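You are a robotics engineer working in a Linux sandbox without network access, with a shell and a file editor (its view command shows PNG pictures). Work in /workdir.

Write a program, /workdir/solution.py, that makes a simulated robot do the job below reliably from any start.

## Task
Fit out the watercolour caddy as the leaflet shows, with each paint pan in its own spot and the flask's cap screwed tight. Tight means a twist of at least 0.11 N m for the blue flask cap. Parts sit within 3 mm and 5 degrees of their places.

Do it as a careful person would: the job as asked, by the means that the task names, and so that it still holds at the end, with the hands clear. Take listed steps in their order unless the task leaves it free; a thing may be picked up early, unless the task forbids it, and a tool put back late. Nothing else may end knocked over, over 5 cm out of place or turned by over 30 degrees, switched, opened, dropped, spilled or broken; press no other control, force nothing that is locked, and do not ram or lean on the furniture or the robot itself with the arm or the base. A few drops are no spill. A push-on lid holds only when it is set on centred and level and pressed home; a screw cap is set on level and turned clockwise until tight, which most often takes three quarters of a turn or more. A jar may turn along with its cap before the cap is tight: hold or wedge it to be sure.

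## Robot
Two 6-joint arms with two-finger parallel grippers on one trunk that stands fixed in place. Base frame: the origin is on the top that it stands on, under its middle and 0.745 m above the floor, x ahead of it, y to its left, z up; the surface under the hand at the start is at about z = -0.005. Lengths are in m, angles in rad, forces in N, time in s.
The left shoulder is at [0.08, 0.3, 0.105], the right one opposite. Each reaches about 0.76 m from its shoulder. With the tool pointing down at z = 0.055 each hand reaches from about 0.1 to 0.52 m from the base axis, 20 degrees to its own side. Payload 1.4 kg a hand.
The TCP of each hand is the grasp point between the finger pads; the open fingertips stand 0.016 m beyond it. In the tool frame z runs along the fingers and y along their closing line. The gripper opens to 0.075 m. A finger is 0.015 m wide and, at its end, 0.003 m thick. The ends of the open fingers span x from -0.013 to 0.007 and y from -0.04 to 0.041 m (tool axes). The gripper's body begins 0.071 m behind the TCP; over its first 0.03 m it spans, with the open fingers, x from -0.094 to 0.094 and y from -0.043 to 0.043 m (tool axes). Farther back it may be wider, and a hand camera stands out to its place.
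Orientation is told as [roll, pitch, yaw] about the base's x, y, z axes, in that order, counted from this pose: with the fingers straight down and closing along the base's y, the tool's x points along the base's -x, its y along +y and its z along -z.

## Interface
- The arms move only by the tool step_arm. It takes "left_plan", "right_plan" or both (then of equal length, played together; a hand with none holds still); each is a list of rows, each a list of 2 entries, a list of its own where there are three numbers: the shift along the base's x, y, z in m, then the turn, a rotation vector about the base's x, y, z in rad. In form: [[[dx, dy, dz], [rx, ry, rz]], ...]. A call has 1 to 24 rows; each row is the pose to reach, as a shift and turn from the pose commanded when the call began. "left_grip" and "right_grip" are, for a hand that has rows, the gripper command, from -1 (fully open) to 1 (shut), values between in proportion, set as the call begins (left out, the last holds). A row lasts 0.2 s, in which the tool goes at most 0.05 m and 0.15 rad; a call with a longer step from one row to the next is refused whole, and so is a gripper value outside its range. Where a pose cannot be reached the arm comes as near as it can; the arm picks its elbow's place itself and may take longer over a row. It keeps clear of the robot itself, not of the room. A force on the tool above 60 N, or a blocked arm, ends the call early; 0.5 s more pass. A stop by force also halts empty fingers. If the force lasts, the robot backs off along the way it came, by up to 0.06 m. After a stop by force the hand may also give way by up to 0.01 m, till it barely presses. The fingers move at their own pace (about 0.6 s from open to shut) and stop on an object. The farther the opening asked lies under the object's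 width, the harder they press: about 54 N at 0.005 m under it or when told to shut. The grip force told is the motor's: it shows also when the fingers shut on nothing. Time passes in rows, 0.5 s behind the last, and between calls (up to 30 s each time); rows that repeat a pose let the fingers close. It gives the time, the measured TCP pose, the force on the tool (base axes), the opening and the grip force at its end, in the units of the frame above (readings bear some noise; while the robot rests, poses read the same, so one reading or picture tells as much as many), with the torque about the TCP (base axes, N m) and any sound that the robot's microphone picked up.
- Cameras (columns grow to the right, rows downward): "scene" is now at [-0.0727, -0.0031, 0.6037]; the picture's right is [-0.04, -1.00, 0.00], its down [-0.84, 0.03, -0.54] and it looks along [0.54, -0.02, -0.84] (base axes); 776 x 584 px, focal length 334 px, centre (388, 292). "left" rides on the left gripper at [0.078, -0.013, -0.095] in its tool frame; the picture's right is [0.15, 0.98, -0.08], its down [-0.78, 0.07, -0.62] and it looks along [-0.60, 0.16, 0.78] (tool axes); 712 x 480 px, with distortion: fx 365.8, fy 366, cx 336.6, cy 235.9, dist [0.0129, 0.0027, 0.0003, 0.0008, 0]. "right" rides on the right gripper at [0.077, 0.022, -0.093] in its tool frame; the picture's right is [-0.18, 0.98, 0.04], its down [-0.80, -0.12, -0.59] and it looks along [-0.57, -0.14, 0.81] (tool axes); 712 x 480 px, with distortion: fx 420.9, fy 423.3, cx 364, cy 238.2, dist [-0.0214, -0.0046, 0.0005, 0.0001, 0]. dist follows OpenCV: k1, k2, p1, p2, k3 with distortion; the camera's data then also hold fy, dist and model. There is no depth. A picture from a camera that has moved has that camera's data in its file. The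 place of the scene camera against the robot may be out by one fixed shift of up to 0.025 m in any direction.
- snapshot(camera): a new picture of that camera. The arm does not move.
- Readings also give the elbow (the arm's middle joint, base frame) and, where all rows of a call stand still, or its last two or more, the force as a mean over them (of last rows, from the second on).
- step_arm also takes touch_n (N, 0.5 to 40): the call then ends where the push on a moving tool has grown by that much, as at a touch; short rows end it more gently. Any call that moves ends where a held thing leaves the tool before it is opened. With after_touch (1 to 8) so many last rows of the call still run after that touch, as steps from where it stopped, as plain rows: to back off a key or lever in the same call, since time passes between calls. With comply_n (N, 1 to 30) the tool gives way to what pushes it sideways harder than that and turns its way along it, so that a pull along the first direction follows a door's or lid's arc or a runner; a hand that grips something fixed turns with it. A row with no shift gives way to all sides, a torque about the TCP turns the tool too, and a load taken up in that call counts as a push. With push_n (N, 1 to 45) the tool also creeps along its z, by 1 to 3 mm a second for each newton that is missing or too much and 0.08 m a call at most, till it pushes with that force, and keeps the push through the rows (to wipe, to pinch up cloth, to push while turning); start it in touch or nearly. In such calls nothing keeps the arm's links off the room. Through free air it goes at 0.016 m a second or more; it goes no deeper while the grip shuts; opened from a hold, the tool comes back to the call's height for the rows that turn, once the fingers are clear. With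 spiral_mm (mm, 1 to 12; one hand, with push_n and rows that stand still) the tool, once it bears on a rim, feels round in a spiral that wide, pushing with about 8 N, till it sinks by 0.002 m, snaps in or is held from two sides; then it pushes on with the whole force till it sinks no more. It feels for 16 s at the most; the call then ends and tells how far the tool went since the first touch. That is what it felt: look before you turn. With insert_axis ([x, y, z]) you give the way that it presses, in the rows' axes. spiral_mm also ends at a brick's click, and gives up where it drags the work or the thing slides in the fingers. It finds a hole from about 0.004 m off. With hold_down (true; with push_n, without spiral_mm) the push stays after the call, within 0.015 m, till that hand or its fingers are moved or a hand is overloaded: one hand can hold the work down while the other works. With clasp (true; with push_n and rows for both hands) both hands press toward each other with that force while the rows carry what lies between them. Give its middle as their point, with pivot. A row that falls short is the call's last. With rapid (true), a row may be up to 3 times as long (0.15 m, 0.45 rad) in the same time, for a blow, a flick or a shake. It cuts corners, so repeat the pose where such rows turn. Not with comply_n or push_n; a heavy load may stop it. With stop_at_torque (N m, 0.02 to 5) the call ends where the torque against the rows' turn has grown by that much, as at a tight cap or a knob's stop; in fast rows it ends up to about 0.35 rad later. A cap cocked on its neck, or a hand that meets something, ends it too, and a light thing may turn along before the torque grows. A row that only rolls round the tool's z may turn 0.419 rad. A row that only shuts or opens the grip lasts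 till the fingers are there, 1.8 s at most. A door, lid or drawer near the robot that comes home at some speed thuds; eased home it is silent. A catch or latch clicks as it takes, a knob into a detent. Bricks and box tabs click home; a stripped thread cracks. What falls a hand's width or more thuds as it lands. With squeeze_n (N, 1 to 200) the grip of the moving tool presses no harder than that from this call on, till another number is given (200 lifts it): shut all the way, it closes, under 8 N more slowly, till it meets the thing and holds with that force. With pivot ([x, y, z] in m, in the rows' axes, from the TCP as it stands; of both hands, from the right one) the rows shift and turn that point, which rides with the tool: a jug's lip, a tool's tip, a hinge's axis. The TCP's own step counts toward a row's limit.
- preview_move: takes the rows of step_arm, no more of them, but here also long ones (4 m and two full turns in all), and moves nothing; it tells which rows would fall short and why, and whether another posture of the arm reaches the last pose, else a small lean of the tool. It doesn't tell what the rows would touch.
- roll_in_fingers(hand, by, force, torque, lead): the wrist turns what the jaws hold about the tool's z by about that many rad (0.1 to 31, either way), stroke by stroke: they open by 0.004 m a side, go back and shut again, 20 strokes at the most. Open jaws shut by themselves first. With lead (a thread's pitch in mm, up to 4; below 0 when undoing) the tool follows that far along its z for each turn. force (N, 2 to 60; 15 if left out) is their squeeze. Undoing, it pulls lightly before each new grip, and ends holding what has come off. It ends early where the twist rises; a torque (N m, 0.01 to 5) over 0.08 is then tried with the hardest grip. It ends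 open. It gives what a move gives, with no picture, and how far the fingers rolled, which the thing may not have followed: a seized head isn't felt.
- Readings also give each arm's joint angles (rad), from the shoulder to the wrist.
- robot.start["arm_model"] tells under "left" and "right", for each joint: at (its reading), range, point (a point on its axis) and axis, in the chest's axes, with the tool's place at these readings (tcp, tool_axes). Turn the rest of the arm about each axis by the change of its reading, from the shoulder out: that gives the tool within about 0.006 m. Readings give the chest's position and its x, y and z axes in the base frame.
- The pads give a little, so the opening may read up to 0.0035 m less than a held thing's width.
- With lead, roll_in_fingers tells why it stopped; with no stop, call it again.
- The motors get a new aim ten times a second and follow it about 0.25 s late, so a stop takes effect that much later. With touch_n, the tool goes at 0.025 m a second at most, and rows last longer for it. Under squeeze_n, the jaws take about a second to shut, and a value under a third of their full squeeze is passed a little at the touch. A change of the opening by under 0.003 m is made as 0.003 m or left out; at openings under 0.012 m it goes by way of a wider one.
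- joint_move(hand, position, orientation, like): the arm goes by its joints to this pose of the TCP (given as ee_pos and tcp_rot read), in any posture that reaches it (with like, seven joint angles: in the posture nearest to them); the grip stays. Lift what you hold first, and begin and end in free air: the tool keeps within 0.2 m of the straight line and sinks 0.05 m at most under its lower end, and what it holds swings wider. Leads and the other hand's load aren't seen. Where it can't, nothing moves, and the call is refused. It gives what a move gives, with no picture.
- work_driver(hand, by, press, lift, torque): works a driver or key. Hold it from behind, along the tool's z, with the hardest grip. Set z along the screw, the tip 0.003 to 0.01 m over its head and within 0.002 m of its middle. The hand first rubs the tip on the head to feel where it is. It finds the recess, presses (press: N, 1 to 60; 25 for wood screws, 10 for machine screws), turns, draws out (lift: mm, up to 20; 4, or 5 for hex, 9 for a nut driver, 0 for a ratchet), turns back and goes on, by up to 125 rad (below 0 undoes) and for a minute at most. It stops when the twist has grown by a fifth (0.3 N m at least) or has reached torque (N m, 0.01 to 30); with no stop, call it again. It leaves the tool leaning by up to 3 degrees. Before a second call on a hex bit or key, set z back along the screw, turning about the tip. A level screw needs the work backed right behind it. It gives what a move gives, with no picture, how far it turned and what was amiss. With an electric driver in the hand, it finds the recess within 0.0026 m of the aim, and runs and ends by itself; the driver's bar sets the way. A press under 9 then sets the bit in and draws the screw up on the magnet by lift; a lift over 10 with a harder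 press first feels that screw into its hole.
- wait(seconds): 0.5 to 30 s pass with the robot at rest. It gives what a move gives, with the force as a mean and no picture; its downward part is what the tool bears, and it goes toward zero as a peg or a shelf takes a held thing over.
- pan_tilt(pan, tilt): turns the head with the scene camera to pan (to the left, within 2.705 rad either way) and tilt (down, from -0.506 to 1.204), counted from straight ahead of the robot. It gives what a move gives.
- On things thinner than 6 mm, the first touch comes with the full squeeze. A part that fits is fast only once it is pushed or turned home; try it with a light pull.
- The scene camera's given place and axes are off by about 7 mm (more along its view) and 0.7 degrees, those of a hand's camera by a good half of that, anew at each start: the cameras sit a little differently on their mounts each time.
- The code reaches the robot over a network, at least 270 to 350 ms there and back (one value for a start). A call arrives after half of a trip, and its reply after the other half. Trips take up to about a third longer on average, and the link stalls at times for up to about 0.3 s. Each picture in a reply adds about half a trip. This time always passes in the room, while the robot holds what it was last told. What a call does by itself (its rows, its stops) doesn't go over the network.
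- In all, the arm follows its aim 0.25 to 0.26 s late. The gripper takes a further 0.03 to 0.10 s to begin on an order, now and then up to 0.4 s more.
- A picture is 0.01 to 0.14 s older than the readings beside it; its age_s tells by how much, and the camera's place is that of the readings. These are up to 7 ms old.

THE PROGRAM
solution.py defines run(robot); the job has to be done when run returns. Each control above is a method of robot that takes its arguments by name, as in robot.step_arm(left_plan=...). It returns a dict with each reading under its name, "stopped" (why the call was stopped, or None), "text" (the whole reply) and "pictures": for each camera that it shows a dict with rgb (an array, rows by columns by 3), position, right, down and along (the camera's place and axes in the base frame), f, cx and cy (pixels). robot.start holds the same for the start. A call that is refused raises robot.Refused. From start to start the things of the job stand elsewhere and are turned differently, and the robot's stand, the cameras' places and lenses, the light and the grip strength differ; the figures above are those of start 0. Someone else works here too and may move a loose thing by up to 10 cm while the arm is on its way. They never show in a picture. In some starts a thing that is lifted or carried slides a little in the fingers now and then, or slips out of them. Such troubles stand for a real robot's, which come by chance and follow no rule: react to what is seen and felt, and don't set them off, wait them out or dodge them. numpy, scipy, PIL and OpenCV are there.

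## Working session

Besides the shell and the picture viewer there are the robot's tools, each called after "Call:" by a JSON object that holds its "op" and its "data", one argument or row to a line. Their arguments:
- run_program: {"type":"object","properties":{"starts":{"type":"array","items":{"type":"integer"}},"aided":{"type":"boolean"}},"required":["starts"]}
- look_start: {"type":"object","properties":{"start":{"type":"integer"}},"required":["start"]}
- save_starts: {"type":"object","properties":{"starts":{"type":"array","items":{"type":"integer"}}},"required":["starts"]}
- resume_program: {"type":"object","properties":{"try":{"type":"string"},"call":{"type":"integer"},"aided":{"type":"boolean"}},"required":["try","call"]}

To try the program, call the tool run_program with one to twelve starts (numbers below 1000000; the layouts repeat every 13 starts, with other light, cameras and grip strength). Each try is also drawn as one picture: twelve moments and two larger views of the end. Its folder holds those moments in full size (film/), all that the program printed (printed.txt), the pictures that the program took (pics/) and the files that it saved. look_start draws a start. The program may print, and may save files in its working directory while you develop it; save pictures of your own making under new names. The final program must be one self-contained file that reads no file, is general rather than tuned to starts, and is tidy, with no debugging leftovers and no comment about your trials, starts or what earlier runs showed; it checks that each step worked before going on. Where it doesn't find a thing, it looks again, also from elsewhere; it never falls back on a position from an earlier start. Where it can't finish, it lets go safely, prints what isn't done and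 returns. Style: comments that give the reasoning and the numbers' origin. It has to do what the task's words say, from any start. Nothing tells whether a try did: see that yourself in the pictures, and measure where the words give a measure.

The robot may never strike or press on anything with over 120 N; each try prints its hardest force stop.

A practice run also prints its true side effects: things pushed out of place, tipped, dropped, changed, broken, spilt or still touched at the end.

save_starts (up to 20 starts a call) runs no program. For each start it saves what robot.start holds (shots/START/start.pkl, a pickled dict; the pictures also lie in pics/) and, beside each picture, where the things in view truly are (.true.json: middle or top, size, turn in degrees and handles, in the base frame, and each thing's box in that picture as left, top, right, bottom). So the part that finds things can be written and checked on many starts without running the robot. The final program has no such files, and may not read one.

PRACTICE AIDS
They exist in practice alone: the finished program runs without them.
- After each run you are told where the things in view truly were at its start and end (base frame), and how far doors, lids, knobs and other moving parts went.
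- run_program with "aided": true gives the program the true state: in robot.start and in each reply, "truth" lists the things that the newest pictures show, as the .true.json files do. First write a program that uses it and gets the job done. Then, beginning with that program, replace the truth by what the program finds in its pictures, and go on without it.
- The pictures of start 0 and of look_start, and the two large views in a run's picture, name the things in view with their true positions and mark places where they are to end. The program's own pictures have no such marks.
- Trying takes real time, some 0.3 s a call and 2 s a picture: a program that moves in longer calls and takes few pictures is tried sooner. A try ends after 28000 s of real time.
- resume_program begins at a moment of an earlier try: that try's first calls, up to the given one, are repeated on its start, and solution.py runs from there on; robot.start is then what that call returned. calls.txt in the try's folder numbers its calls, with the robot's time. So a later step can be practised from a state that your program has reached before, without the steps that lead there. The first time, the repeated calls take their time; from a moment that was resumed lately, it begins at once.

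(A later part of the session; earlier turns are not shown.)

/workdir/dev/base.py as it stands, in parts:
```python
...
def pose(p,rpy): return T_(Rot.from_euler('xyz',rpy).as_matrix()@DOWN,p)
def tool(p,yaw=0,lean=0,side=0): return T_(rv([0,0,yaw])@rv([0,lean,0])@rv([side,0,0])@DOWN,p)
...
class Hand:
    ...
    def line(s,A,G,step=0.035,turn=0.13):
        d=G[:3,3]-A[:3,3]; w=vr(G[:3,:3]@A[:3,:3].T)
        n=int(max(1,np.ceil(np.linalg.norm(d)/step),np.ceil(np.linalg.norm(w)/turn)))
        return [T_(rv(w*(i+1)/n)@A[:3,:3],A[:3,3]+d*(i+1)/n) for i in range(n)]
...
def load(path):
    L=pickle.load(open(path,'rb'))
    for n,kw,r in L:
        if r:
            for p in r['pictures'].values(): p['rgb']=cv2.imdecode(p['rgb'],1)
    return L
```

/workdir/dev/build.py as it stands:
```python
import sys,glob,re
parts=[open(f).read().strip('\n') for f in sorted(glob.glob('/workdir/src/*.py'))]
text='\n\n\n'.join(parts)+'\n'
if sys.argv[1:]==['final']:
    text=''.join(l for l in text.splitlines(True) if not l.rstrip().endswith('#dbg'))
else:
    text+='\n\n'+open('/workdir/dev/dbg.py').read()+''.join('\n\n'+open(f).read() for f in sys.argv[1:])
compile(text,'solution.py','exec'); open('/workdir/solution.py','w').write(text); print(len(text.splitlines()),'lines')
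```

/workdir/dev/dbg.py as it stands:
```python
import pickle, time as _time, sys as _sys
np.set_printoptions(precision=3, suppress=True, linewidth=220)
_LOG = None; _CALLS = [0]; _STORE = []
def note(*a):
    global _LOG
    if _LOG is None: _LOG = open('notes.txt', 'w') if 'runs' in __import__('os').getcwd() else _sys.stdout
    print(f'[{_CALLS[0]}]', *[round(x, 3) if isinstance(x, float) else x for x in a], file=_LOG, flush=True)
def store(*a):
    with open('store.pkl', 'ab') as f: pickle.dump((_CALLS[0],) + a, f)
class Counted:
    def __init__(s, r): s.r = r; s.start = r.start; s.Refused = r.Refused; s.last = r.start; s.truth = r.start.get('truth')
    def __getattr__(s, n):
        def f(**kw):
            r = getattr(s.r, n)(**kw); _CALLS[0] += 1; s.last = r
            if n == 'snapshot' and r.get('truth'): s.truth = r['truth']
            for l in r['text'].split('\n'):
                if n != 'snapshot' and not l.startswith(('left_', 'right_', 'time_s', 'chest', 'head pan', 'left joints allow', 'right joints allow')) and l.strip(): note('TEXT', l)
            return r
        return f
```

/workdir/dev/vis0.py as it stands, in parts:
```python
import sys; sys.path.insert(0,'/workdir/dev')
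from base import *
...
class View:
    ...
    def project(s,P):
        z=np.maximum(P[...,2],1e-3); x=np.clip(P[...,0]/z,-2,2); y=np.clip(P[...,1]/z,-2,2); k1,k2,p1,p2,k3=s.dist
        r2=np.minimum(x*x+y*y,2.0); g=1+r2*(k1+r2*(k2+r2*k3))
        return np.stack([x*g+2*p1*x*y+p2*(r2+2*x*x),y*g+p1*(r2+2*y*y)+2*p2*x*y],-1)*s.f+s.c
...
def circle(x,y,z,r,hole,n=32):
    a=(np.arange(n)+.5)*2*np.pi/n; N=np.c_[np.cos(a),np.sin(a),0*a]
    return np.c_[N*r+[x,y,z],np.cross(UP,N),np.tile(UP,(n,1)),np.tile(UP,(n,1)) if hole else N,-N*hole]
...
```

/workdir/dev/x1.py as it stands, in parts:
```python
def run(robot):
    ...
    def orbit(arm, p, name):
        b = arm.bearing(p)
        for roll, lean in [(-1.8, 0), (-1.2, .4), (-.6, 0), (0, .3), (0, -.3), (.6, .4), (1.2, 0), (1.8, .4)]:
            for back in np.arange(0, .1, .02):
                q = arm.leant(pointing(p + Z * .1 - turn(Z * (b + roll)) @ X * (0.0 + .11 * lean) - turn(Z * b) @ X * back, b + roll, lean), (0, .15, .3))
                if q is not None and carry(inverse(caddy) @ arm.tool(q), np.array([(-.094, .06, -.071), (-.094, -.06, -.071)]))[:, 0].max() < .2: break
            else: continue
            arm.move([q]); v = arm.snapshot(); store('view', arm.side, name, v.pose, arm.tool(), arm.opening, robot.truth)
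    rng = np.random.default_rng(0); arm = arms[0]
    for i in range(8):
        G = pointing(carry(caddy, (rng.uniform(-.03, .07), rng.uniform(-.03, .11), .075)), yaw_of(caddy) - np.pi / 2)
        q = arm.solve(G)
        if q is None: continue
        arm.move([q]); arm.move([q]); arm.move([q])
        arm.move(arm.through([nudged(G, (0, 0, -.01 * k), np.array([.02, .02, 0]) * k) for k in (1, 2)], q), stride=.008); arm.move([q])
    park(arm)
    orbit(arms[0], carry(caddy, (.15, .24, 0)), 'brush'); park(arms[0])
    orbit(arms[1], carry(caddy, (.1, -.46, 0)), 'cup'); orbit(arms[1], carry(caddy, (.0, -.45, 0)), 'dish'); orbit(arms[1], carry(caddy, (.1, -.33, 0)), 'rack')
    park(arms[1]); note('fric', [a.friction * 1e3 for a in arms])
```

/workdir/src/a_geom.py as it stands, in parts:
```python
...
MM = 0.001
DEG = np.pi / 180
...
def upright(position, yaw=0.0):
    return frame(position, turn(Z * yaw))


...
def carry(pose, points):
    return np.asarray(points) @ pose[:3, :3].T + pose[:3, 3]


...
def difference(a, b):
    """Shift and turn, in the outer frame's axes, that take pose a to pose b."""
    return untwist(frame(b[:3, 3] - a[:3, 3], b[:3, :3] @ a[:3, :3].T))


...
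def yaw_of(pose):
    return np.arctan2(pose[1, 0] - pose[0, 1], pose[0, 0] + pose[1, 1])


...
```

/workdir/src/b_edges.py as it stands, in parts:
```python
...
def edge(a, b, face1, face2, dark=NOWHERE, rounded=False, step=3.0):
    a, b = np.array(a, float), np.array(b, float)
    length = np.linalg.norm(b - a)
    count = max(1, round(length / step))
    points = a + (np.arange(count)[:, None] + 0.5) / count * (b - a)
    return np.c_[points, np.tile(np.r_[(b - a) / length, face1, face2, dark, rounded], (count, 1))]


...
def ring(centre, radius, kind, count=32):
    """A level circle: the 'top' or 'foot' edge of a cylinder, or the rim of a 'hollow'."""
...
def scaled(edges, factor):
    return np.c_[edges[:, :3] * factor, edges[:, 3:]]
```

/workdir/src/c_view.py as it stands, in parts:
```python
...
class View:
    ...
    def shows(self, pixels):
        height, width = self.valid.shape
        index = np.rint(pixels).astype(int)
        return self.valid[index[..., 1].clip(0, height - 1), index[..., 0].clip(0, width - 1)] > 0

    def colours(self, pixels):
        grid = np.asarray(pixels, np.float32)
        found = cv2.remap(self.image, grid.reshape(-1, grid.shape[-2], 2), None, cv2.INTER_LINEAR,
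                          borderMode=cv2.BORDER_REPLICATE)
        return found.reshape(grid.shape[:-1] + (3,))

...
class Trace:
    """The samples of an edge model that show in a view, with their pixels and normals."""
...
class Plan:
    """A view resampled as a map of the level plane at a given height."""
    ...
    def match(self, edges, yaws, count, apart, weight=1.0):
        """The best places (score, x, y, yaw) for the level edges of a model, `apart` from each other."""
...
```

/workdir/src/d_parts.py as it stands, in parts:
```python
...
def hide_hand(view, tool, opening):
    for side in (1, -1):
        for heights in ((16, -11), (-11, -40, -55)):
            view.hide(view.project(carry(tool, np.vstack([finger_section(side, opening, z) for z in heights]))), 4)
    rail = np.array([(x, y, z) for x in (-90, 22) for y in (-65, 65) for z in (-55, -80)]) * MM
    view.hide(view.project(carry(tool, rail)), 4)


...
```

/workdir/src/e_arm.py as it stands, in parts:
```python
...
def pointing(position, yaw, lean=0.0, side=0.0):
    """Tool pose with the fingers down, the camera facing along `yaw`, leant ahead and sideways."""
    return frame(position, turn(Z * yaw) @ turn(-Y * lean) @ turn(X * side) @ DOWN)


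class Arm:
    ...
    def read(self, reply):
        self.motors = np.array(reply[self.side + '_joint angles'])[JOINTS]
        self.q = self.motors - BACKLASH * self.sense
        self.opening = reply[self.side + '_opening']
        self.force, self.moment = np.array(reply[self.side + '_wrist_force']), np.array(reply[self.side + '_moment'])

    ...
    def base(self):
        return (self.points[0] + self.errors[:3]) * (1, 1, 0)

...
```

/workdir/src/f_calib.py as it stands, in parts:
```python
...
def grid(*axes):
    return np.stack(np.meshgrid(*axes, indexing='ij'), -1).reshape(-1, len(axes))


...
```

```bash
cd /workdir && cat > dev/st.py <<'E'
import pickle,glob,sys,numpy as np
np.set_printoptions(precision=2,suppress=True,linewidth=220)
def items(d):
    out=[]
    with open(d+'/store.pkl','rb') as f:
        while True:
            try: out.append(pickle.load(f))
            except (EOFError,pickle.UnpicklingError): return out
E
python3 - <<'E'
import sys; sys.path.insert(0,'dev')
from st import *
import re
for d in sorted(glob.glob('runs/007_*')):
    L=[l for l in open(d+'/notes.txt') if ' play left' in l]
    rows=[(int(l[1:l.index(']')]),)+tuple(np.array(x.split(),float) for x in re.findall(r'\[([^\]]*)\]',l)[1:3]) for l in L]
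    i0=[i for i,r in enumerate(rows) if r[0]>40][0]; R=rows[i0:i0+40]
    print(d)
    for k,n in enumerate(['arrive','fix1','fix2','down','up']):
        Q=np.array([r[1] for r in R[k::5]]); C=np.array([r[2] for r in R[k::5]])
        print('  ',n.ljust(7),'q rms',np.sqrt((Q**2).mean(0)).round(1),'cart rms',np.sqrt((C**2).mean(0)).round(1),'mean',C.mean(0).round(1),'max',np.abs(C).max(0).round(1))
E
```

```text
runs/007_start26
   arrive  q rms [2.3 2.9 2.3 4.3 2.5 3. ] cart rms [0.8 0.9 0.7 3.8 4.3 1.9] mean [-0.3  0.1  0.3 -0.4  1.8 -0.6] max [1.2 1.7 1.5 5.4 6.7 3.3]
   fix1    q rms [1.5 3.5 5.6 3.7 1.9 2.3] cart rms [0.8 0.7 0.7 2.4 2.8 1.9] mean [-0.3 -0.2  0.3 -0.5  0.7 -1.2] max [1.4 1.7 1.4 4.6 6.7 3.3]
   fix2    q rms [1.7 2.6 2.5 3.9 1.4 2.5] cart rms [0.4 0.7 0.8 1.9 2.6 2.3] mean [-0.   0.1  0.3  0.1  0.6 -0.7] max [0.6 1.3 1.6 3.5 6.7 3.6]
   down    q rms [2.3 1.9 4.  4.3 3.3 3.3] cart rms [1.3 0.9 1.  4.3 3.4 2.7] mean [-1.1 -0.2 -0.1  0.   2.5  1.8] max [2.  1.7 1.6 8.4 5.3 5.5]
   up      q rms [1.3 5.  4.2 3.8 3.5 2.3] cart rms [0.7 0.8 1.3 3.2 5.6 2.5] mean [-0.5 -0.4 -0.6  0.   4.7 -1.9] max [1.3 1.2 2.  5.1 9.5 3.9]
runs/007_start27
   arrive  q rms [2.2 2.9 3.9 3.4 4.6 3. ] cart rms [1.3 0.8 0.6 3.7 4.7 2.6] mean [ 0.3 -0.   0.1 -1.4  0.5 -0.2] max [3.  1.4 1.4 6.3 8.9 5. ]
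   fix1    q rms [1.3 2.6 2.4 5.6 3.4 2.7] cart rms [0.8 1.2 0.5 4.6 5.3 2.4] mean [ 0.  -0.5 -0.2 -1.2  1.8 -1.8] max [ 1.7  2.2  0.9  8.7 10.   4.5]
   fix2    q rms [1.  2.4 3.1 3.1 1.5 1.8] cart rms [0.5 0.3 0.5 1.9 2.9 2. ] mean [-0.1 -0.1 -0.2  0.9  1.5 -0.9] max [0.9 0.7 0.7 3.9 6.4 5. ]
   down    q rms [1.1 3.9 5.2 4.6 4.  2.7] cart rms [1.2 0.8 1.1 4.5 3.9 2.9] mean [-0.8  0.1  0.3 -1.7  0.9  0.2] max [2.  1.5 1.7 9.6 7.7 5. ]
   up      q rms [1.5 5.4 3.9 4.7 4.1 2.8] cart rms [0.6 0.7 1.3 2.6 6.8 3.1] mean [-0.3 -0.5 -0.6 -0.1  4.   0. ] max [ 1.   1.3  3.1  5.5 16.2  6.4]
runs/007_start32
   arrive  q rms [2.9 3.3 5.  5.1 4.  6.9] cart rms [0.6 0.9 1.  4.  2.9 4.8] mean [-0.1 -0.2  0.1 -2.6 -0.8  1.7] max [ 1.1  1.7  1.9  9.4  6.7 10.9]
   fix1    q rms [1.9 3.3 2.6 1.5 1.4 2.4] cart rms [0.7 0.7 0.9 1.8 4.2 2.2] mean [-0.4  0.4 -0.7  0.5  2.4 -0.4] max [0.9 1.3 1.5 3.4 9.1 4. ]
   fix2    q rms [1.1 2.8 2.  2.5 2.4 2.3] cart rms [0.4 0.4 0.3 2.6 3.1 1.6] mean [ 0.2  0.1 -0.1 -0.1 -0.3 -1.2] max [0.5 0.9 0.6 4.4 7.  2.7]
   down    q rms [3.9 2.5 4.3 2.9 2.8 2.3] cart rms [1.1 0.8 1.  3.3 3.4 3.6] mean [-0.7 -0.1 -0.7  1.9  2.  -2.6] max [2.1 1.4 1.8 4.8 4.9 6.5]
   up      q rms [3.1 6.  5.  2.1 2.5 4.7] cart rms [1.1 0.6 0.6 2.2 2.8 3.2] mean [ 0.5 -0.2  0.1  0.5  0.  -1.9] max [1.7 1.2 1.  4.  4.9 6.7]
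runs/007_start35
   arrive  q rms [3.1 3.1 3.  2.5 3.1 2.8] cart rms [1.2 0.9 0.3 2.4 3.5 2.4] mean [-0.1 -0.  -0.1  0.4  2.7 -0.2] max [2.2 1.6 0.5 4.  6.8 4.8]
   fix1    q rms [1.4 3.3 3.2 2.9 1.5 2.3] cart rms [1.1 0.6 0.4 1.5 2.9 1.4] mean [-0.4 -0.  -0.1  0.3  1.5 -0.5] max [2.  1.4 0.7 3.  6.1 3.2]
   fix2    q rms [1.6 1.9 1.7 2.2 1.4 1.6] cart rms [0.7 0.6 0.3 1.5 2.6 1.5] mean [-0.2  0.1 -0.2  0.   2.   0.6] max [1.4 1.2 0.6 3.2 5.1 2.2]
   down    q rms [2.2 3.6 4.4 3.5 2.3 3.1] cart rms [1.7 0.9 0.9 3.2 5.9 3. ] mean [-1.6  0.8 -0.4  2.7  4.7  1.4] max [ 2.1  1.4  1.6  4.7 10.8  5.5]
   up      q rms [1.2 2.7 3.9 3.2 3.2 2.1] cart rms [0.8 0.6 0.9 2.4 4.1 2. ] mean [-0.1 -0.2 -0.3 -1.3  1.2 -1. ] max [1.3 0.9 1.6 4.7 7.6 3.8]
```

```bash
cd /workdir && python3 - <<'E'
import sys; sys.path.insert(0,'dev')
from st import *
D=[]
for d in sorted(glob.glob('runs/007_*')):
    prev={}
    for it in items(d):
        if it[1]!='play': continue
        c,_,side,start,rows,q,sense,free,F,M,fr,aim,_=it
        if side in prev and c>10:
            for j in range(6): D.append((j,abs(rows[-1][j]-start[j]),(q-rows[-1])[j]*np.sign(sense[j]),sense[j]*prev[side][j]<0,sense[j],fr[j]))
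        prev[side]=sense
D=np.array(D)
for j in range(6):
    print('j',j+1,end=' ')
    for rev in (0,1):
        print('| rev' if rev else '| same',end=' ')
        for a,b in [(0,1.5),(1.5,4),(4,10),(10,40),(40,150),(150,5000)]:
            m=(D[:,0]==j)&(D[:,3]==rev)&(D[:,1]*1e3>=a)&(D[:,1]*1e3<b)
            print('%5.1f±%3.1f'%(D[m,2].mean()*1e3,D[m,2].std()*1e3) if m.sum()>3 else '    -    ',end=' ')
    print()
E
```

```text
j 1 | same   0.8±1.2  -0.3±1.9   0.4±2.2   1.0±2.7   1.5±1.2  -0.5±3.2 | rev     -      -0.1±1.5  -0.3±1.2   0.5±2.4   0.4±2.4  -0.3±3.4 
j 2 | same   1.1±2.6  -1.1±2.6   1.4±5.4   1.7±2.7   0.2±3.9   3.3±5.7 | rev     -      -1.3±4.6  -0.3±3.7  -2.1±1.8  -1.6±4.3  -0.1±4.6 
j 3 | same   2.2±3.1   2.6±3.4   0.5±4.3   2.5±6.3   2.1±4.2   2.4±6.8 | rev  -1.0±1.7  -0.2±3.5   1.4±2.9   1.0±5.4   0.1±4.0  -0.5±4.8 
j 4 | same   0.8±2.2   2.1±2.9   0.1±4.6   3.2±6.5   1.1±4.4   0.5±7.1 | rev     -       0.9±3.5   4.2±3.7   0.2±3.1   1.8±3.5   0.3±4.9 
j 5 | same   2.3±4.1   0.8±4.2  -1.0±2.5  -0.5±3.1  -3.2±3.3   1.6±2.3 | rev     -      -0.9±2.7   1.9±3.4   0.3±2.5   1.1±2.1  -0.7±3.2 
j 6 | same   1.4±1.9   1.6±2.9   0.4±4.4   0.3±3.5   1.8±4.7  -0.2±3.8 | rev   0.8±1.9  -0.5±2.0   0.5±3.0   0.8±3.2  -1.9±2.4  -0.5±4.7 
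```

```bash
cd /workdir && python3 - <<'E'
s=open('dev/dbg.py').read()
s=s.replace("            if n == 'snapshot' and r.get('truth')","            if n == 'snapshot': _PIC[0] = r['pictures'][kw['camera']]\n            if n == 'snapshot' and r.get('truth')")
s+='''_PIC = [None]
def packed():
    return {k: (cv2.imencode('.jpg', np.asarray(v), [1, 96, cv2.IMWRITE_JPEG_SAMPLING_FACTOR, cv2.IMWRITE_JPEG_SAMPLING_FACTOR_444])[1] if k == 'rgb' else v) for k, v in _PIC[0].items()}
'''
open('dev/dbg.py','w').write(s)
s=open('dev/x1.py').read()
a=s.index("    rng = np.random"); b=s.index("    orbit(arms[0], carry")
s=s[:a]+'''    arm = arms[1]
    for z in (.02, .06, .12):
        for roll, lean in ((0, 0), (0, .3), (0, -.3), (.8, 0), (1.57, 0), (-1.57, 0), (2., 0)):
            P = [pointing(arm.points[0] * (1, 1, 0) + (r, 0, z + .01), roll, lean) for r in np.arange(.24, .03, -.01)]
            t = robot.r.preview_move(right_plan=[difference(arm.aim, p).reshape(2, 3).tolist() for p in P])['text']
            note('preview', z, roll, lean, t[:260].replace('\\n', ' '))
'''+s[b:]
s=s.replace("arm.opening, robot.truth)","arm.opening, robot.truth, packed())").replace("[:, 0].max() < .2: break","[:, 0].max() < .2 and np.linalg.norm((carry(arm.tool(q), (.09, 0, -.09)) - arm.base())[:2]) > .09 and carry(arm.tool(q), (.09, 0, -.09))[0] > .1: break")
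open('dev/x1.py','w').write(s)
E
python3 dev/build.py dev/x1.py
```

```text
781 lines
```

Call:
{"op": "run_program", "data": {
  "starts": [28,30,33],
  "aided": true
}}

```text
start 28: the program ran to its end; ended at 197 s after 116 calls; force stops 0; side effects: none; picture: runs/008_start28/film.png
truly, at the start (base frame, m): walnut watercolour caddy middle [0.327, 0.17, 0.019], turned -96.0 degrees; black pan rack middle [0.475, 0.127, 0.01], turned 84.0 degrees; black pan rack middle [0.43, -0.192, 0.01], turned 83.0 degrees; yellow paint pan middle [0.338, -0.096, 0.01], turned -115.0 degrees; orange paint pan middle [0.29, 0.416, 0.01], turned -178.0 degrees; red paint pan middle [0.448, 0.401, 0.01], turned 27.0 degrees; pink paint pan middle [0.422, 0.338, 0.01], turned 134.0 degrees; purple paint pan middle [0.365, 0.341, 0.01], turned -120.0 degrees; blue paint pan middle [0.243, -0.192, 0.01], turned 105.0 degrees; teal paint pan middle [0.359, -0.159, 0.01], turned -133.0 degrees; green paint pan middle [0.277, -0.095, 0.01], turned -72.0 degrees; beige paint pan middle [0.325, -0.182, 0.01], turned -126.0 degrees; brown paint pan middle [0.298, 0.36, 0.01], turned -34.0 degrees; grey paint pan middle [0.398, 0.398, 0.01], turned 135.0 degrees; black paint pan middle [0.388, -0.125, 0.01], turned 150.0 degrees; square water flask middle [0.368, -0.236, 0.035], turned 17.0 degrees
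truly, at the end (base frame, m): walnut watercolour caddy middle [0.327, 0.17, 0.019], turned -96.0 degrees; black pan rack middle [0.475, 0.127, 0.01], turned 84.0 degrees; black pan rack middle [0.43, -0.192, 0.01], turned 83.0 degrees; yellow paint pan middle [0.338, -0.096, 0.01], turned -115.0 degrees; orange paint pan middle [0.29, 0.416, 0.01], turned -178.0 degrees; red paint pan middle [0.448, 0.401, 0.01], turned 27.0 degrees; pink paint pan middle [0.422, 0.338, 0.01], turned 134.0 degrees; purple paint pan middle [0.365, 0.341, 0.01], turned -120.0 degrees; blue paint pan middle [0.243, -0.192, 0.01], turned 105.0 degrees; teal paint pan middle [0.359, -0.159, 0.01], turned -133.0 degrees; green paint pan middle [0.277, -0.095, 0.01], turned -72.0 degrees; beige paint pan middle [0.325, -0.182, 0.01], turned -126.0 degrees; brown paint pan middle [0.298, 0.36, 0.01], turned -34.0 degrees; grey paint pan middle [0.398, 0.398, 0.01], turned 135.0 degrees; black paint pan middle [0.388, -0.125, 0.01], turned 150.0 degrees; square water flask middle [0.368, -0.236, 0.035], turned 17.0 degrees

start 30: the program ran to its end; ended at 196 s after 119 calls; force stops 0; side effects: none; picture: runs/008_start30/film.png
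truly, at the start (base frame, m): walnut watercolour caddy middle [0.259, 0.173, 0.021], turned -86.0 degrees; black pan rack middle [0.403, 0.183, 0.013], turned 85.0 degrees; black pan rack middle [0.449, -0.18, 0.013], turned 91.0 degrees; yellow paint pan middle [0.326, 0.347, 0.013], turned -82.0 degrees; red paint pan middle [0.313, -0.14, 0.013], turned 95.0 degrees; pink paint pan middle [0.315, 0.407, 0.013], turned 0.0 degrees; purple paint pan middle [0.383, -0.115, 0.013], turned 87.0 degrees; blue paint pan middle [0.275, -0.181, 0.013], turned -13.0 degrees; green paint pan middle [0.25, -0.12, 0.013], turned 68.0 degrees; beige paint pan middle [0.391, -0.152, 0.013], turned 107.0 degrees; brown paint pan middle [0.319, -0.184, 0.013], turned -169.0 degrees; grey paint pan middle [0.25, 0.376, 0.013], turned 160.0 degrees; black paint pan middle [0.191, 0.344, 0.013], turned 147.0 degrees; square water flask middle [0.368, -0.228, 0.035], turned -121.0 degrees; small rinsing cup middle [0.457, -0.293, 0.023], turned -118.0 degrees; twin mixing dish middle [0.274, -0.348, 0.014], turned -149.0 degrees
truly, at the end (base frame, m): walnut watercolour caddy middle [0.259, 0.173, 0.021], turned -86.0 degrees; black pan rack middle [0.403, 0.183, 0.013], turned 85.0 degrees; black pan rack middle [0.449, -0.18, 0.013], turned 91.0 degrees; yellow paint pan middle [0.326, 0.347, 0.013], turned -82.0 degrees; orange paint pan middle [0.256, 0.434, 0.013], turned -69.0 degrees; red paint pan middle [0.313, -0.14, 0.013], turned 95.0 degrees; pink paint pan middle [0.315, 0.407, 0.013], turned 0.0 degrees; purple paint pan middle [0.383, -0.115, 0.013], turned 87.0 degrees; blue paint pan middle [0.275, -0.181, 0.013], turned -13.0 degrees; teal paint pan middle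 [0.182, 0.423, 0.013], turned 57.0 degrees; green paint pan middle [0.25, -0.12, 0.013], turned 68.0 degrees; beige paint pan middle [0.391, -0.152, 0.013], turned 107.0 degrees; brown paint pan middle [0.319, -0.184, 0.013], turned -169.0 degrees; grey paint pan middle [0.25, 0.376, 0.013], turned 160.0 degrees; black paint pan middle [0.191, 0.344, 0.013], turned 147.0 degrees; square water flask middle [0.368, -0.228, 0.035], turned -121.0 degrees

start 33: the program ran to its end; ended at 201 s after 113 calls; force stops 0; side effects: none; picture: runs/008_start33/film.png
truly, at the start (base frame, m): walnut watercolour caddy middle [0.281, 0.116, 0.019], turned -93.0 degrees; black pan rack middle [0.424, 0.081, 0.011], turned -92.0 degrees; black pan rack middle [0.416, -0.253, 0.011], turned 82.0 degrees; yellow paint pan middle [0.311, -0.158, 0.011], turned -12.0 degrees; orange paint pan middle [0.303, 0.308, 0.011], turned -143.0 degrees; red paint pan middle [0.251, 0.32, 0.011], turned 73.0 degrees; pink paint pan middle [0.364, 0.348, 0.011], turned -164.0 degrees; purple paint pan middle [0.288, -0.235, 0.011], turned -2.0 degrees; blue paint pan middle [0.247, -0.166, 0.011], turned 46.0 degrees; teal paint pan middle [0.224, -0.235, 0.011], turned 36.0 degrees; green paint pan middle [0.323, 0.378, 0.011], turned -108.0 degrees; beige paint pan middle [0.352, -0.243, 0.011], turned -163.0 degrees; brown paint pan middle [0.353, -0.165, 0.011], turned -122.0 degrees; grey paint pan middle [0.263, 0.354, 0.011], turned 88.0 degrees; black paint pan middle [0.369, 0.285, 0.011], turned 60.0 degrees; square water flask middle [0.338, -0.291, 0.033], turned -8.0 degrees
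truly, at the end (base frame, m): walnut watercolour caddy middle [0.281, 0.116, 0.019], turned -93.0 degrees; black pan rack middle [0.424, 0.081, 0.011], turned -92.0 degrees; black pan rack middle [0.416, -0.253, 0.011], turned 82.0 degrees; yellow paint pan middle [0.311, -0.158, 0.011], turned -12.0 degrees; orange paint pan middle [0.303, 0.308, 0.011], turned -143.0 degrees; red paint pan middle [0.251, 0.32, 0.011], turned 73.0 degrees; pink paint pan middle [0.364, 0.348, 0.011], turned -164.0 degrees; purple paint pan middle [0.288, -0.235, 0.011], turned -2.0 degrees; blue paint pan middle [0.247, -0.166, 0.011], turned 46.0 degrees; teal paint pan middle [0.224, -0.235, 0.011], turned 36.0 degrees; green paint pan middle [0.323, 0.378, 0.011], turned -108.0 degrees; beige paint pan middle [0.352, -0.243, 0.011], turned -163.0 degrees; brown paint pan middle [0.353, -0.165, 0.011], turned -122.0 degrees; grey paint pan middle [0.263, 0.354, 0.011], turned 88.0 degrees; black paint pan middle [0.369, 0.285, 0.011], turned 60.0 degrees; square water flask middle [0.338, -0.291, 0.033], turned -8.0 degrees
```

```bash
cd /workdir && grep preview runs/008_start28/notes.txt | cut -c1-150; cat > dev/u.py <<'E'
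# offline helpers: loads src + dbg into this namespace
import sys,glob,pickle,os
sys.path.insert(0,'/workdir/dev')
for f in sorted(glob.glob('/workdir/src/*.py'))+['/workdir/dev/dbg.py']: exec(compile(open(f).read(),f,'exec'))
from st import items
def store(*a): pass
def unpack(p): return dict(p,rgb=cv2.imdecode(p['rgb'],1))
def views(d):
    out=[]
    for it in items(d):
        if it[1]=='calib': cal=it[2:]
        if it[1]=='view':
            v=View(unpack(it[8])); v.pose=it[4]; hide_hand(v,it[5],it[6]); v.tag=it[3]; v.truth=it[7]; v.call=it[0]; v.tool=it[5]; v.side=it[2]; v.opening=it[6]; out.append(v)
    return cal,out
def crop(v,c,r,things=(),size=300):
    px=v.project(np.array(c)); k=size/(2*r*v.focal[0]/np.linalg.norm(v.pose[:3,3]-c))
    A=np.array([[k,0,size/2-k*px[0]],[0,k,size/2-k*px[1]]]); im=cv2.warpAffine(v.image[:,:,::-1].astype(np.uint8),A,(size,size),flags=cv2.INTER_CUBIC)
    for E,T,*col in things:
      for p in Trace(v,E,T).pixels: cv2.circle(im,tuple(((A@np.r_[p,1])*16).astype(int)),16,col[0] if col else (0,255,0),-1,cv2.LINE_AA,4)
    return np.ascontiguousarray(im[::-1,::-1])
def label(im,t): cv2.putText(im,t,(3,14),0,.45,(0,0,0),3); cv2.putText(im,t,(3,14),0,.45,(0,255,255),1); return im
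def sheet(ims,cols=6,out='/workdir/v/a.jpg'):
    ims=list(ims)
    while len(ims)%cols: ims.append(ims[0]*0)
    cv2.imwrite(out,np.vstack([np.hstack(ims[i:i+cols]) for i in range(0,len(ims),cols)]),[1,88])
E
cat > dev/t10.py <<'E'
from u import *
TR=pickle.load(open('dev/truth.pkl','rb')); ims=[]
for d in sorted(glob.glob('runs/008_*')):
    (size,caddy,W,arms,_),V=views(d); tr=dict(TR[int(d.split('start')[1])%13])
    for v in V: tr.update({t['name']:t for t in v.truth})
    for n in ('square water flask','small rinsing cup'):
        c=carry(W,tr[n]['centre']); vs=[v for v in V if v.shows(v.project(c+grid([-.015,.015],[-.015,.015],[-.02,.02]))).all()]
        vs.sort(key=lambda v:np.linalg.norm(v.pose[:3,3]-c)); print(d,n,len(vs)); ims+=[crop(v,c,.045) for v in (vs*6)[:6]]
sheet(ims)
E
python3 dev/t10.py
```

```text
[43] preview 0.02 0 0 right hand would fall short: row 10, 11, 12, 13, 14, 15, 16, 17, 18, 19, 20, 21 (row 10: the arm would meet the robot's body; sh
[43] preview 0.02 0 0.3 right hand would fall short: row 6, 7, 8, 9, 10, 11, 12, 13, 14, 15, 16, 17, 18, 19, 20, 21 (row 6: the arm would meet the rob
[43] preview 0.02 0 -0.3 right hand would fall short: row 13, 14, 15, 16, 17, 18, 19, 20, 21 (row 13: the arm would meet the robot's body; short by 0.
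[43] preview 0.02 0.8 0 right hand would fall short: row 14, 15, 16, 17, 18, 19, 20, 21 (row 14: the arm would meet the robot's body; short by 0.004 m
[43] preview 0.02 1.57 0 right hand would fall short: row 13, 14, 15, 16, 17, 18, 19, 20, 21 (row 13: the arm would meet the robot's body; short by 0.
[43] preview 0.02 -1.57 0 right hand would fall short: row 12, 13, 14, 15, 16, 17, 18, 19, 20, 21 (row 12: the arm would meet the robot's body; short 
[43] preview 0.02 2.0 0 right hand would fall short: row 11, 12, 13, 14, 15, 16, 17, 18, 19, 20, 21 (row 11: the arm would meet the robot's body; shor
[43] preview 0.06 0 0 right hand would fall short: row 12, 13, 14, 15, 16, 17, 18, 19, 20, 21 (row 12: the arm would meet the robot's body; short by 0
[43] preview 0.06 0 0.3 right hand would fall short: row 8, 9, 10, 11, 12, 13, 14, 15, 16, 17, 18, 19, 20, 21 (row 8: the arm would meet the robot's b
[43] preview 0.06 0 -0.3 right hand would fall short: row 16, 17, 18, 19, 20, 21 (row 16: the arm would meet the robot's body; short by 0.014 m and 0.
[43] preview 0.06 0.8 0 right hand would fall short: row 15, 16, 17, 18, 19, 20, 21 (row 15: the arm would meet the robot's body; short by 0.005 m and
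[43] preview 0.06 1.57 0 right hand would fall short: row 14, 15, 16, 17, 18, 19, 20, 21 (row 14: the arm would meet the robot's body; short by 0.013 
[43] preview 0.06 -1.57 0 right hand would fall short: row 13, 14, 15, 16, 17, 18, 19, 20, 21 (row 13: the arm would meet the robot's body; short by 0
[43] preview 0.06 2.0 0 right hand would fall short: row 12, 13, 14, 15, 16, 17, 18, 19, 20, 21 (row 12: the arm would meet the robot's body; short by
[43] preview 0.12 0 0 right hand would fall short: row 19, 20, 21 (row 19: joint 4 at its end (1 is at the shoulder); short by 0.01 m and 0.0 rad; no 
[43] preview 0.12 0 0.3 right hand would fall short: row 16, 17, 18, 19, 20, 21 (row 16: the arm would meet the robot's body; short by 0.006 m and 0.0
[43] preview 0.12 0 -0.3 right hand would fall short: row 1, 2, 3, 4, 5, 6, 7, 8, 9, 10, 11, 12, 13, 14, 15, 16, 17, 18, 19, 20, 21 (row 1: joint 4 at
[43] preview 0.12 0.8 0 right hand would fall short: row 16, 17, 18, 19, 20, 21 (row 16: the arm would meet the robot's body; short by 0.007 m and 0.0
[43] preview 0.12 1.57 0 right hand would fall short: row 15, 16, 17, 18, 19, 20, 21 (row 15: joint 4 at its end (1 is at the shoulder); short by 0.00
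[43] preview 0.12 -1.57 0 right hand would fall short: row 15, 16, 17, 18, 19, 20, 21 (row 15: joint 4 at its end (1 is at the shoulder); short by 0.0
[43] preview 0.12 2.0 0 right hand would fall short: row 13, 14, 15, 16, 17, 18, 19, 20, 21 (row 13: joint 4 at its end (1 is at the shoulder); short 
runs/008_start28 square water flask 7Traceback (most recent call last):
  File "/workdir/dev/t10.py", line 7, in <module>
    c=carry(W,tr[n]['centre']); vs=[v for v in V if v.shows(v.project(c+grid([-.015,.015],[-.015,.015],[-.02,.02]))).all()]
              ~~^^^
KeyError: 'small rinsing cup'
```

View /workdir/v/a.jpg

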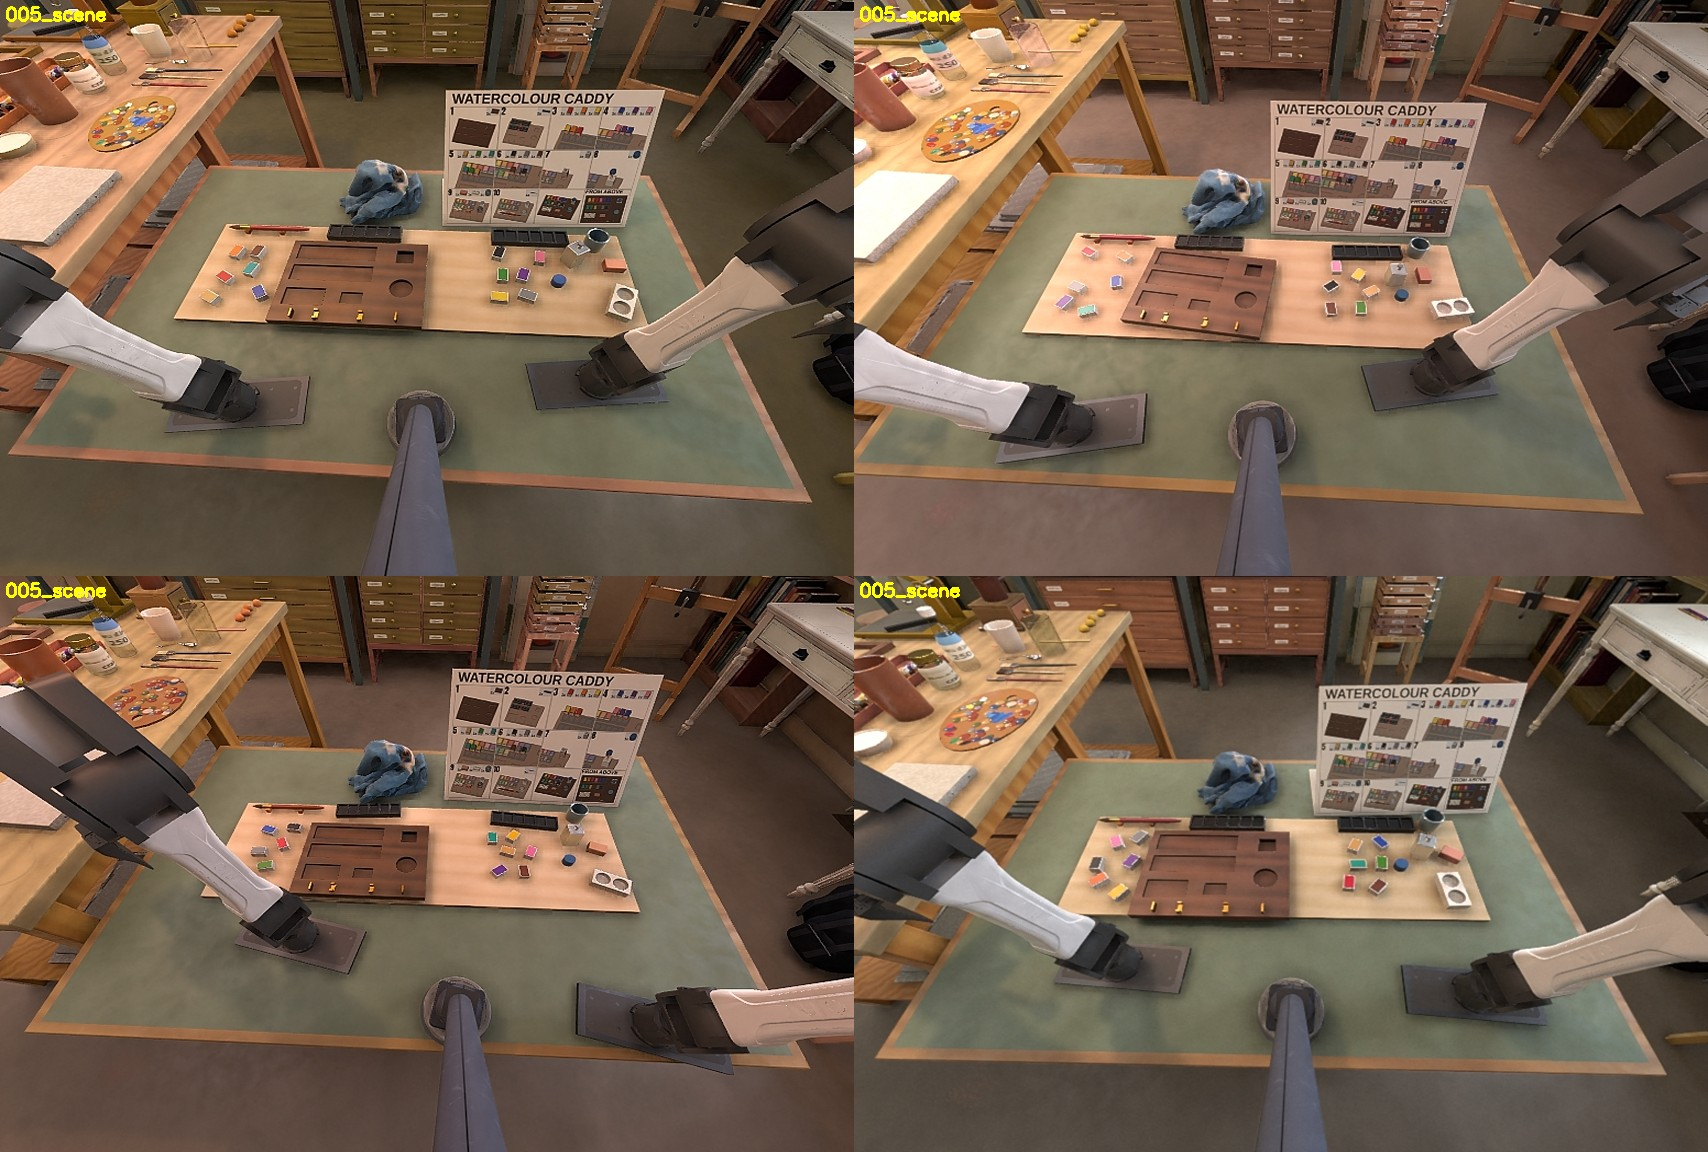

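```bash
cd /workdir && cat > dev/t10.py <<'E'
from u import *
TR=pickle.load(open('dev/truth.pkl','rb')); ims=[]; P={}
for d in sorted(glob.glob('runs/008_*')):
    (size,caddy,W,arms,_),V=views(d); tr=dict(TR[int(d.split('start')[1])%13]); u=size*MM
    c=carry(W,tr['square water flask']['centre']); c0=carry(caddy,(.15,-.49,0)); 
    E=scaled(np.vstack([ring((0,0,38),22,'top'),ring((0,0,38),19,'top')]),u)
    m=np.array([Plan(v,c0,.08,37*u,.001).match(E,[0],1,0)[0] for v in V if v.side=='right']); m=m[np.argsort(-m[:,0])[:5]]; print(m.T.round(4))
    for n,c in (('flask',c),('cup',np.r_[np.median(m[:,1:3],0),.02])):
        vs=[v for v in V if v.shows(v.project(c+grid([-.015,.015],[-.015,.015],[-.02,.02]))).mean()>.7]
        vs.sort(key=lambda v:np.linalg.norm(v.pose[:3,3]-c)); print(d,n,len(vs)); ims+=[crop(v,c,.042) for v in (vs*6)[:6:2]]; P[d,n]=c
pickle.dump(P,open('dev/P.pkl','wb')); sheet(ims)
E
python3 dev/t10.py
```

```text
[[ 0.81  0.79  0.77  0.76  0.76]
 [ 0.44  0.44  0.44  0.44  0.44]
 [-0.33 -0.33 -0.33 -0.33 -0.33]
 [ 0.    0.    0.    0.    0.  ]]
runs/008_start28 flask 15
runs/008_start28 cup 14
[[ 0.8   0.8   0.76  0.75  0.74]
 [ 0.45  0.45  0.45  0.45  0.45]
 [-0.3  -0.3  -0.3  -0.3  -0.3 ]
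 [ 0.    0.    0.    0.    0.  ]]
runs/008_start30 flask 14
runs/008_start30 cup 12
[[ 0.78  0.76  0.75  0.75  0.72]
 [ 0.41  0.4   0.4   0.4   0.4 ]
 [-0.38 -0.38 -0.37 -0.38 -0.38]
 [ 0.    0.    0.    0.    0.  ]]
runs/008_start33 flask 14
runs/008_start33 cup 12
```

View /workdir/v/a.jpg

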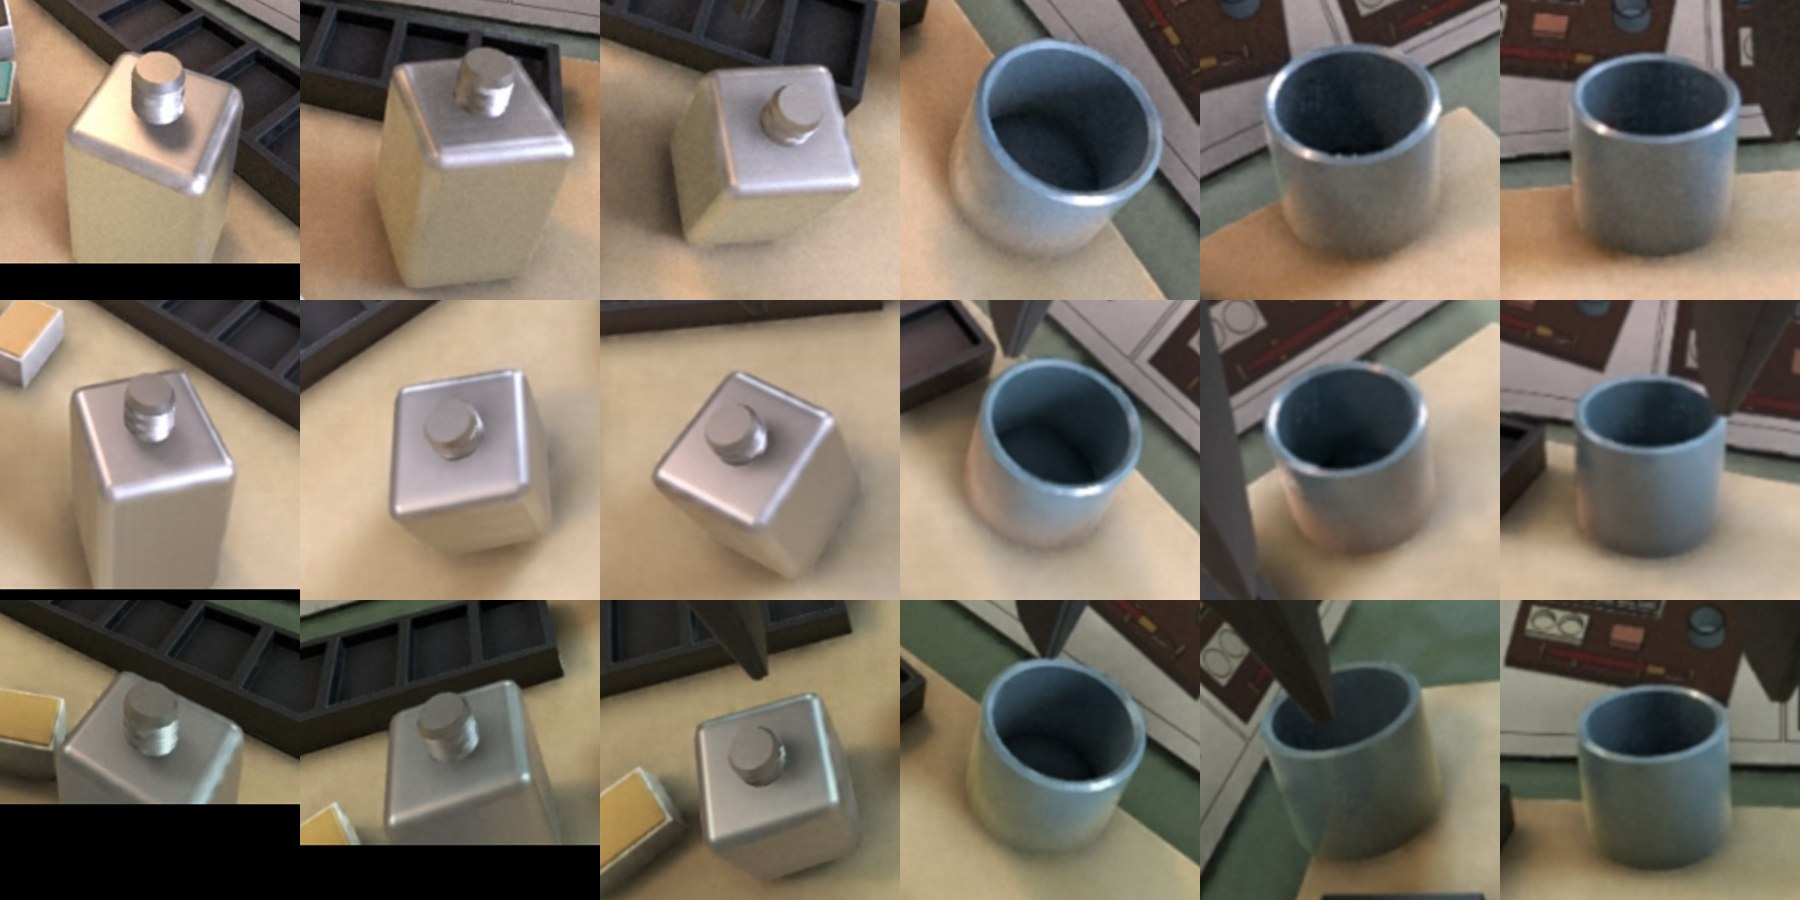

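```bash
cd /workdir && cat > dev/t11.py <<'E'
from u import *
ims=[]
for d in sorted(glob.glob('runs/008_*')):
    (size,caddy,W,arms,_),V=views(d); u=size*MM; V=[v for v in V if v.side=='left']; c0=carry(caddy,(.16,.24,0))
    E=np.vstack([edge((x,-45,0),(x,55,0),Z,Z) for x in(-5,5)])
    best=[]
    for h in np.arange(6,20,1.):
        m=np.array([Plan(v,c0,.13,h*u,.001).match(scaled(E,u),yaw_of(caddy)+np.arange(-12,12,1.)*DEG,1,0)[0] for v in V]) if h==12 else None
        if m is not None: M=m
    m=M[np.argmax(M[:,0])]; T=upright((m[1],m[2],0),m[3])
    def plan(v,h):
        g=carry(T,grid(np.arange(20,-20,-.15)*u,np.arange(130,-130,-.15)*u,[h*u])).reshape(267,-1,3); px=v.project(g); return v.colours(px),v.shows(px)
    sc=[]
    for h in np.arange(4,20,1.):
        P=[plan(v,h) for v in V]; A=sum(p*k[...,None] for p,k in P)/np.maximum(1,sum(k*1. for p,k in P))[...,None]; sc.append(((np.diff(A[80:190,500:1200],axis=0)**2).mean(),h,A))
    print(d,len(V),[round(s[0],1) for s in sc]); _,h,A=max(sc,key=lambda s:s[0]); print(h)
    v=max(V,key=lambda v:plan(v,h)[1][100:170,200:1500].mean()-np.linalg.norm(v.pose[:2,3]-m[1:3])*.3)
    for B in (A,plan(v,h)[0]):
        B=np.ascontiguousarray(B[...,::-1].astype(np.uint8))
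        for k in range(0,260,10): cv2.line(B,(int(k/.15),0),(int(k/.15),10),(0,0,0)); cv2.putText(B,str(130-k),(int(k/.15)-10,22),0,.4,(0,0,0))
        ims.append(B[:230])
sheet(ims[1::2]+ims[:1],1)
E
python3 dev/t11.py
```

```text
runs/008_start28 7 [np.float64(1.2), np.float64(1.3), np.float64(1.4), np.float64(1.5), np.float64(1.7), np.float64(1.9), np.float64(2.2), np.float64(2.4), np.float64(2.5), np.float64(2.6), np.float64(2.3), np.float64(1.8), np.float64(1.6), np.float64(1.7), np.float64(1.6), np.float64(1.5)]
13.0
runs/008_start30 7 [np.float64(1.4), np.float64(1.5), np.float64(1.6), np.float64(1.7), np.float64(2.0), np.float64(2.3), np.float64(2.2), np.float64(2.2), np.float64(2.2), np.float64(2.1), np.float64(2.1), np.float64(2.2), np.float64(2.1), np.float64(1.9), np.float64(1.8), np.float64(1.9)]
9.0
runs/008_start33 6 [np.float64(3.0), np.float64(3.1), np.float64(3.0), np.float64(3.0), np.float64(3.3), np.float64(3.8), np.float64(4.1), np.float64(4.0), np.float64(3.8), np.float64(3.7), np.float64(3.7), np.float64(3.8), np.float64(3.7), np.float64(3.3), np.float64(3.0), np.float64(2.6)]
10.0
```

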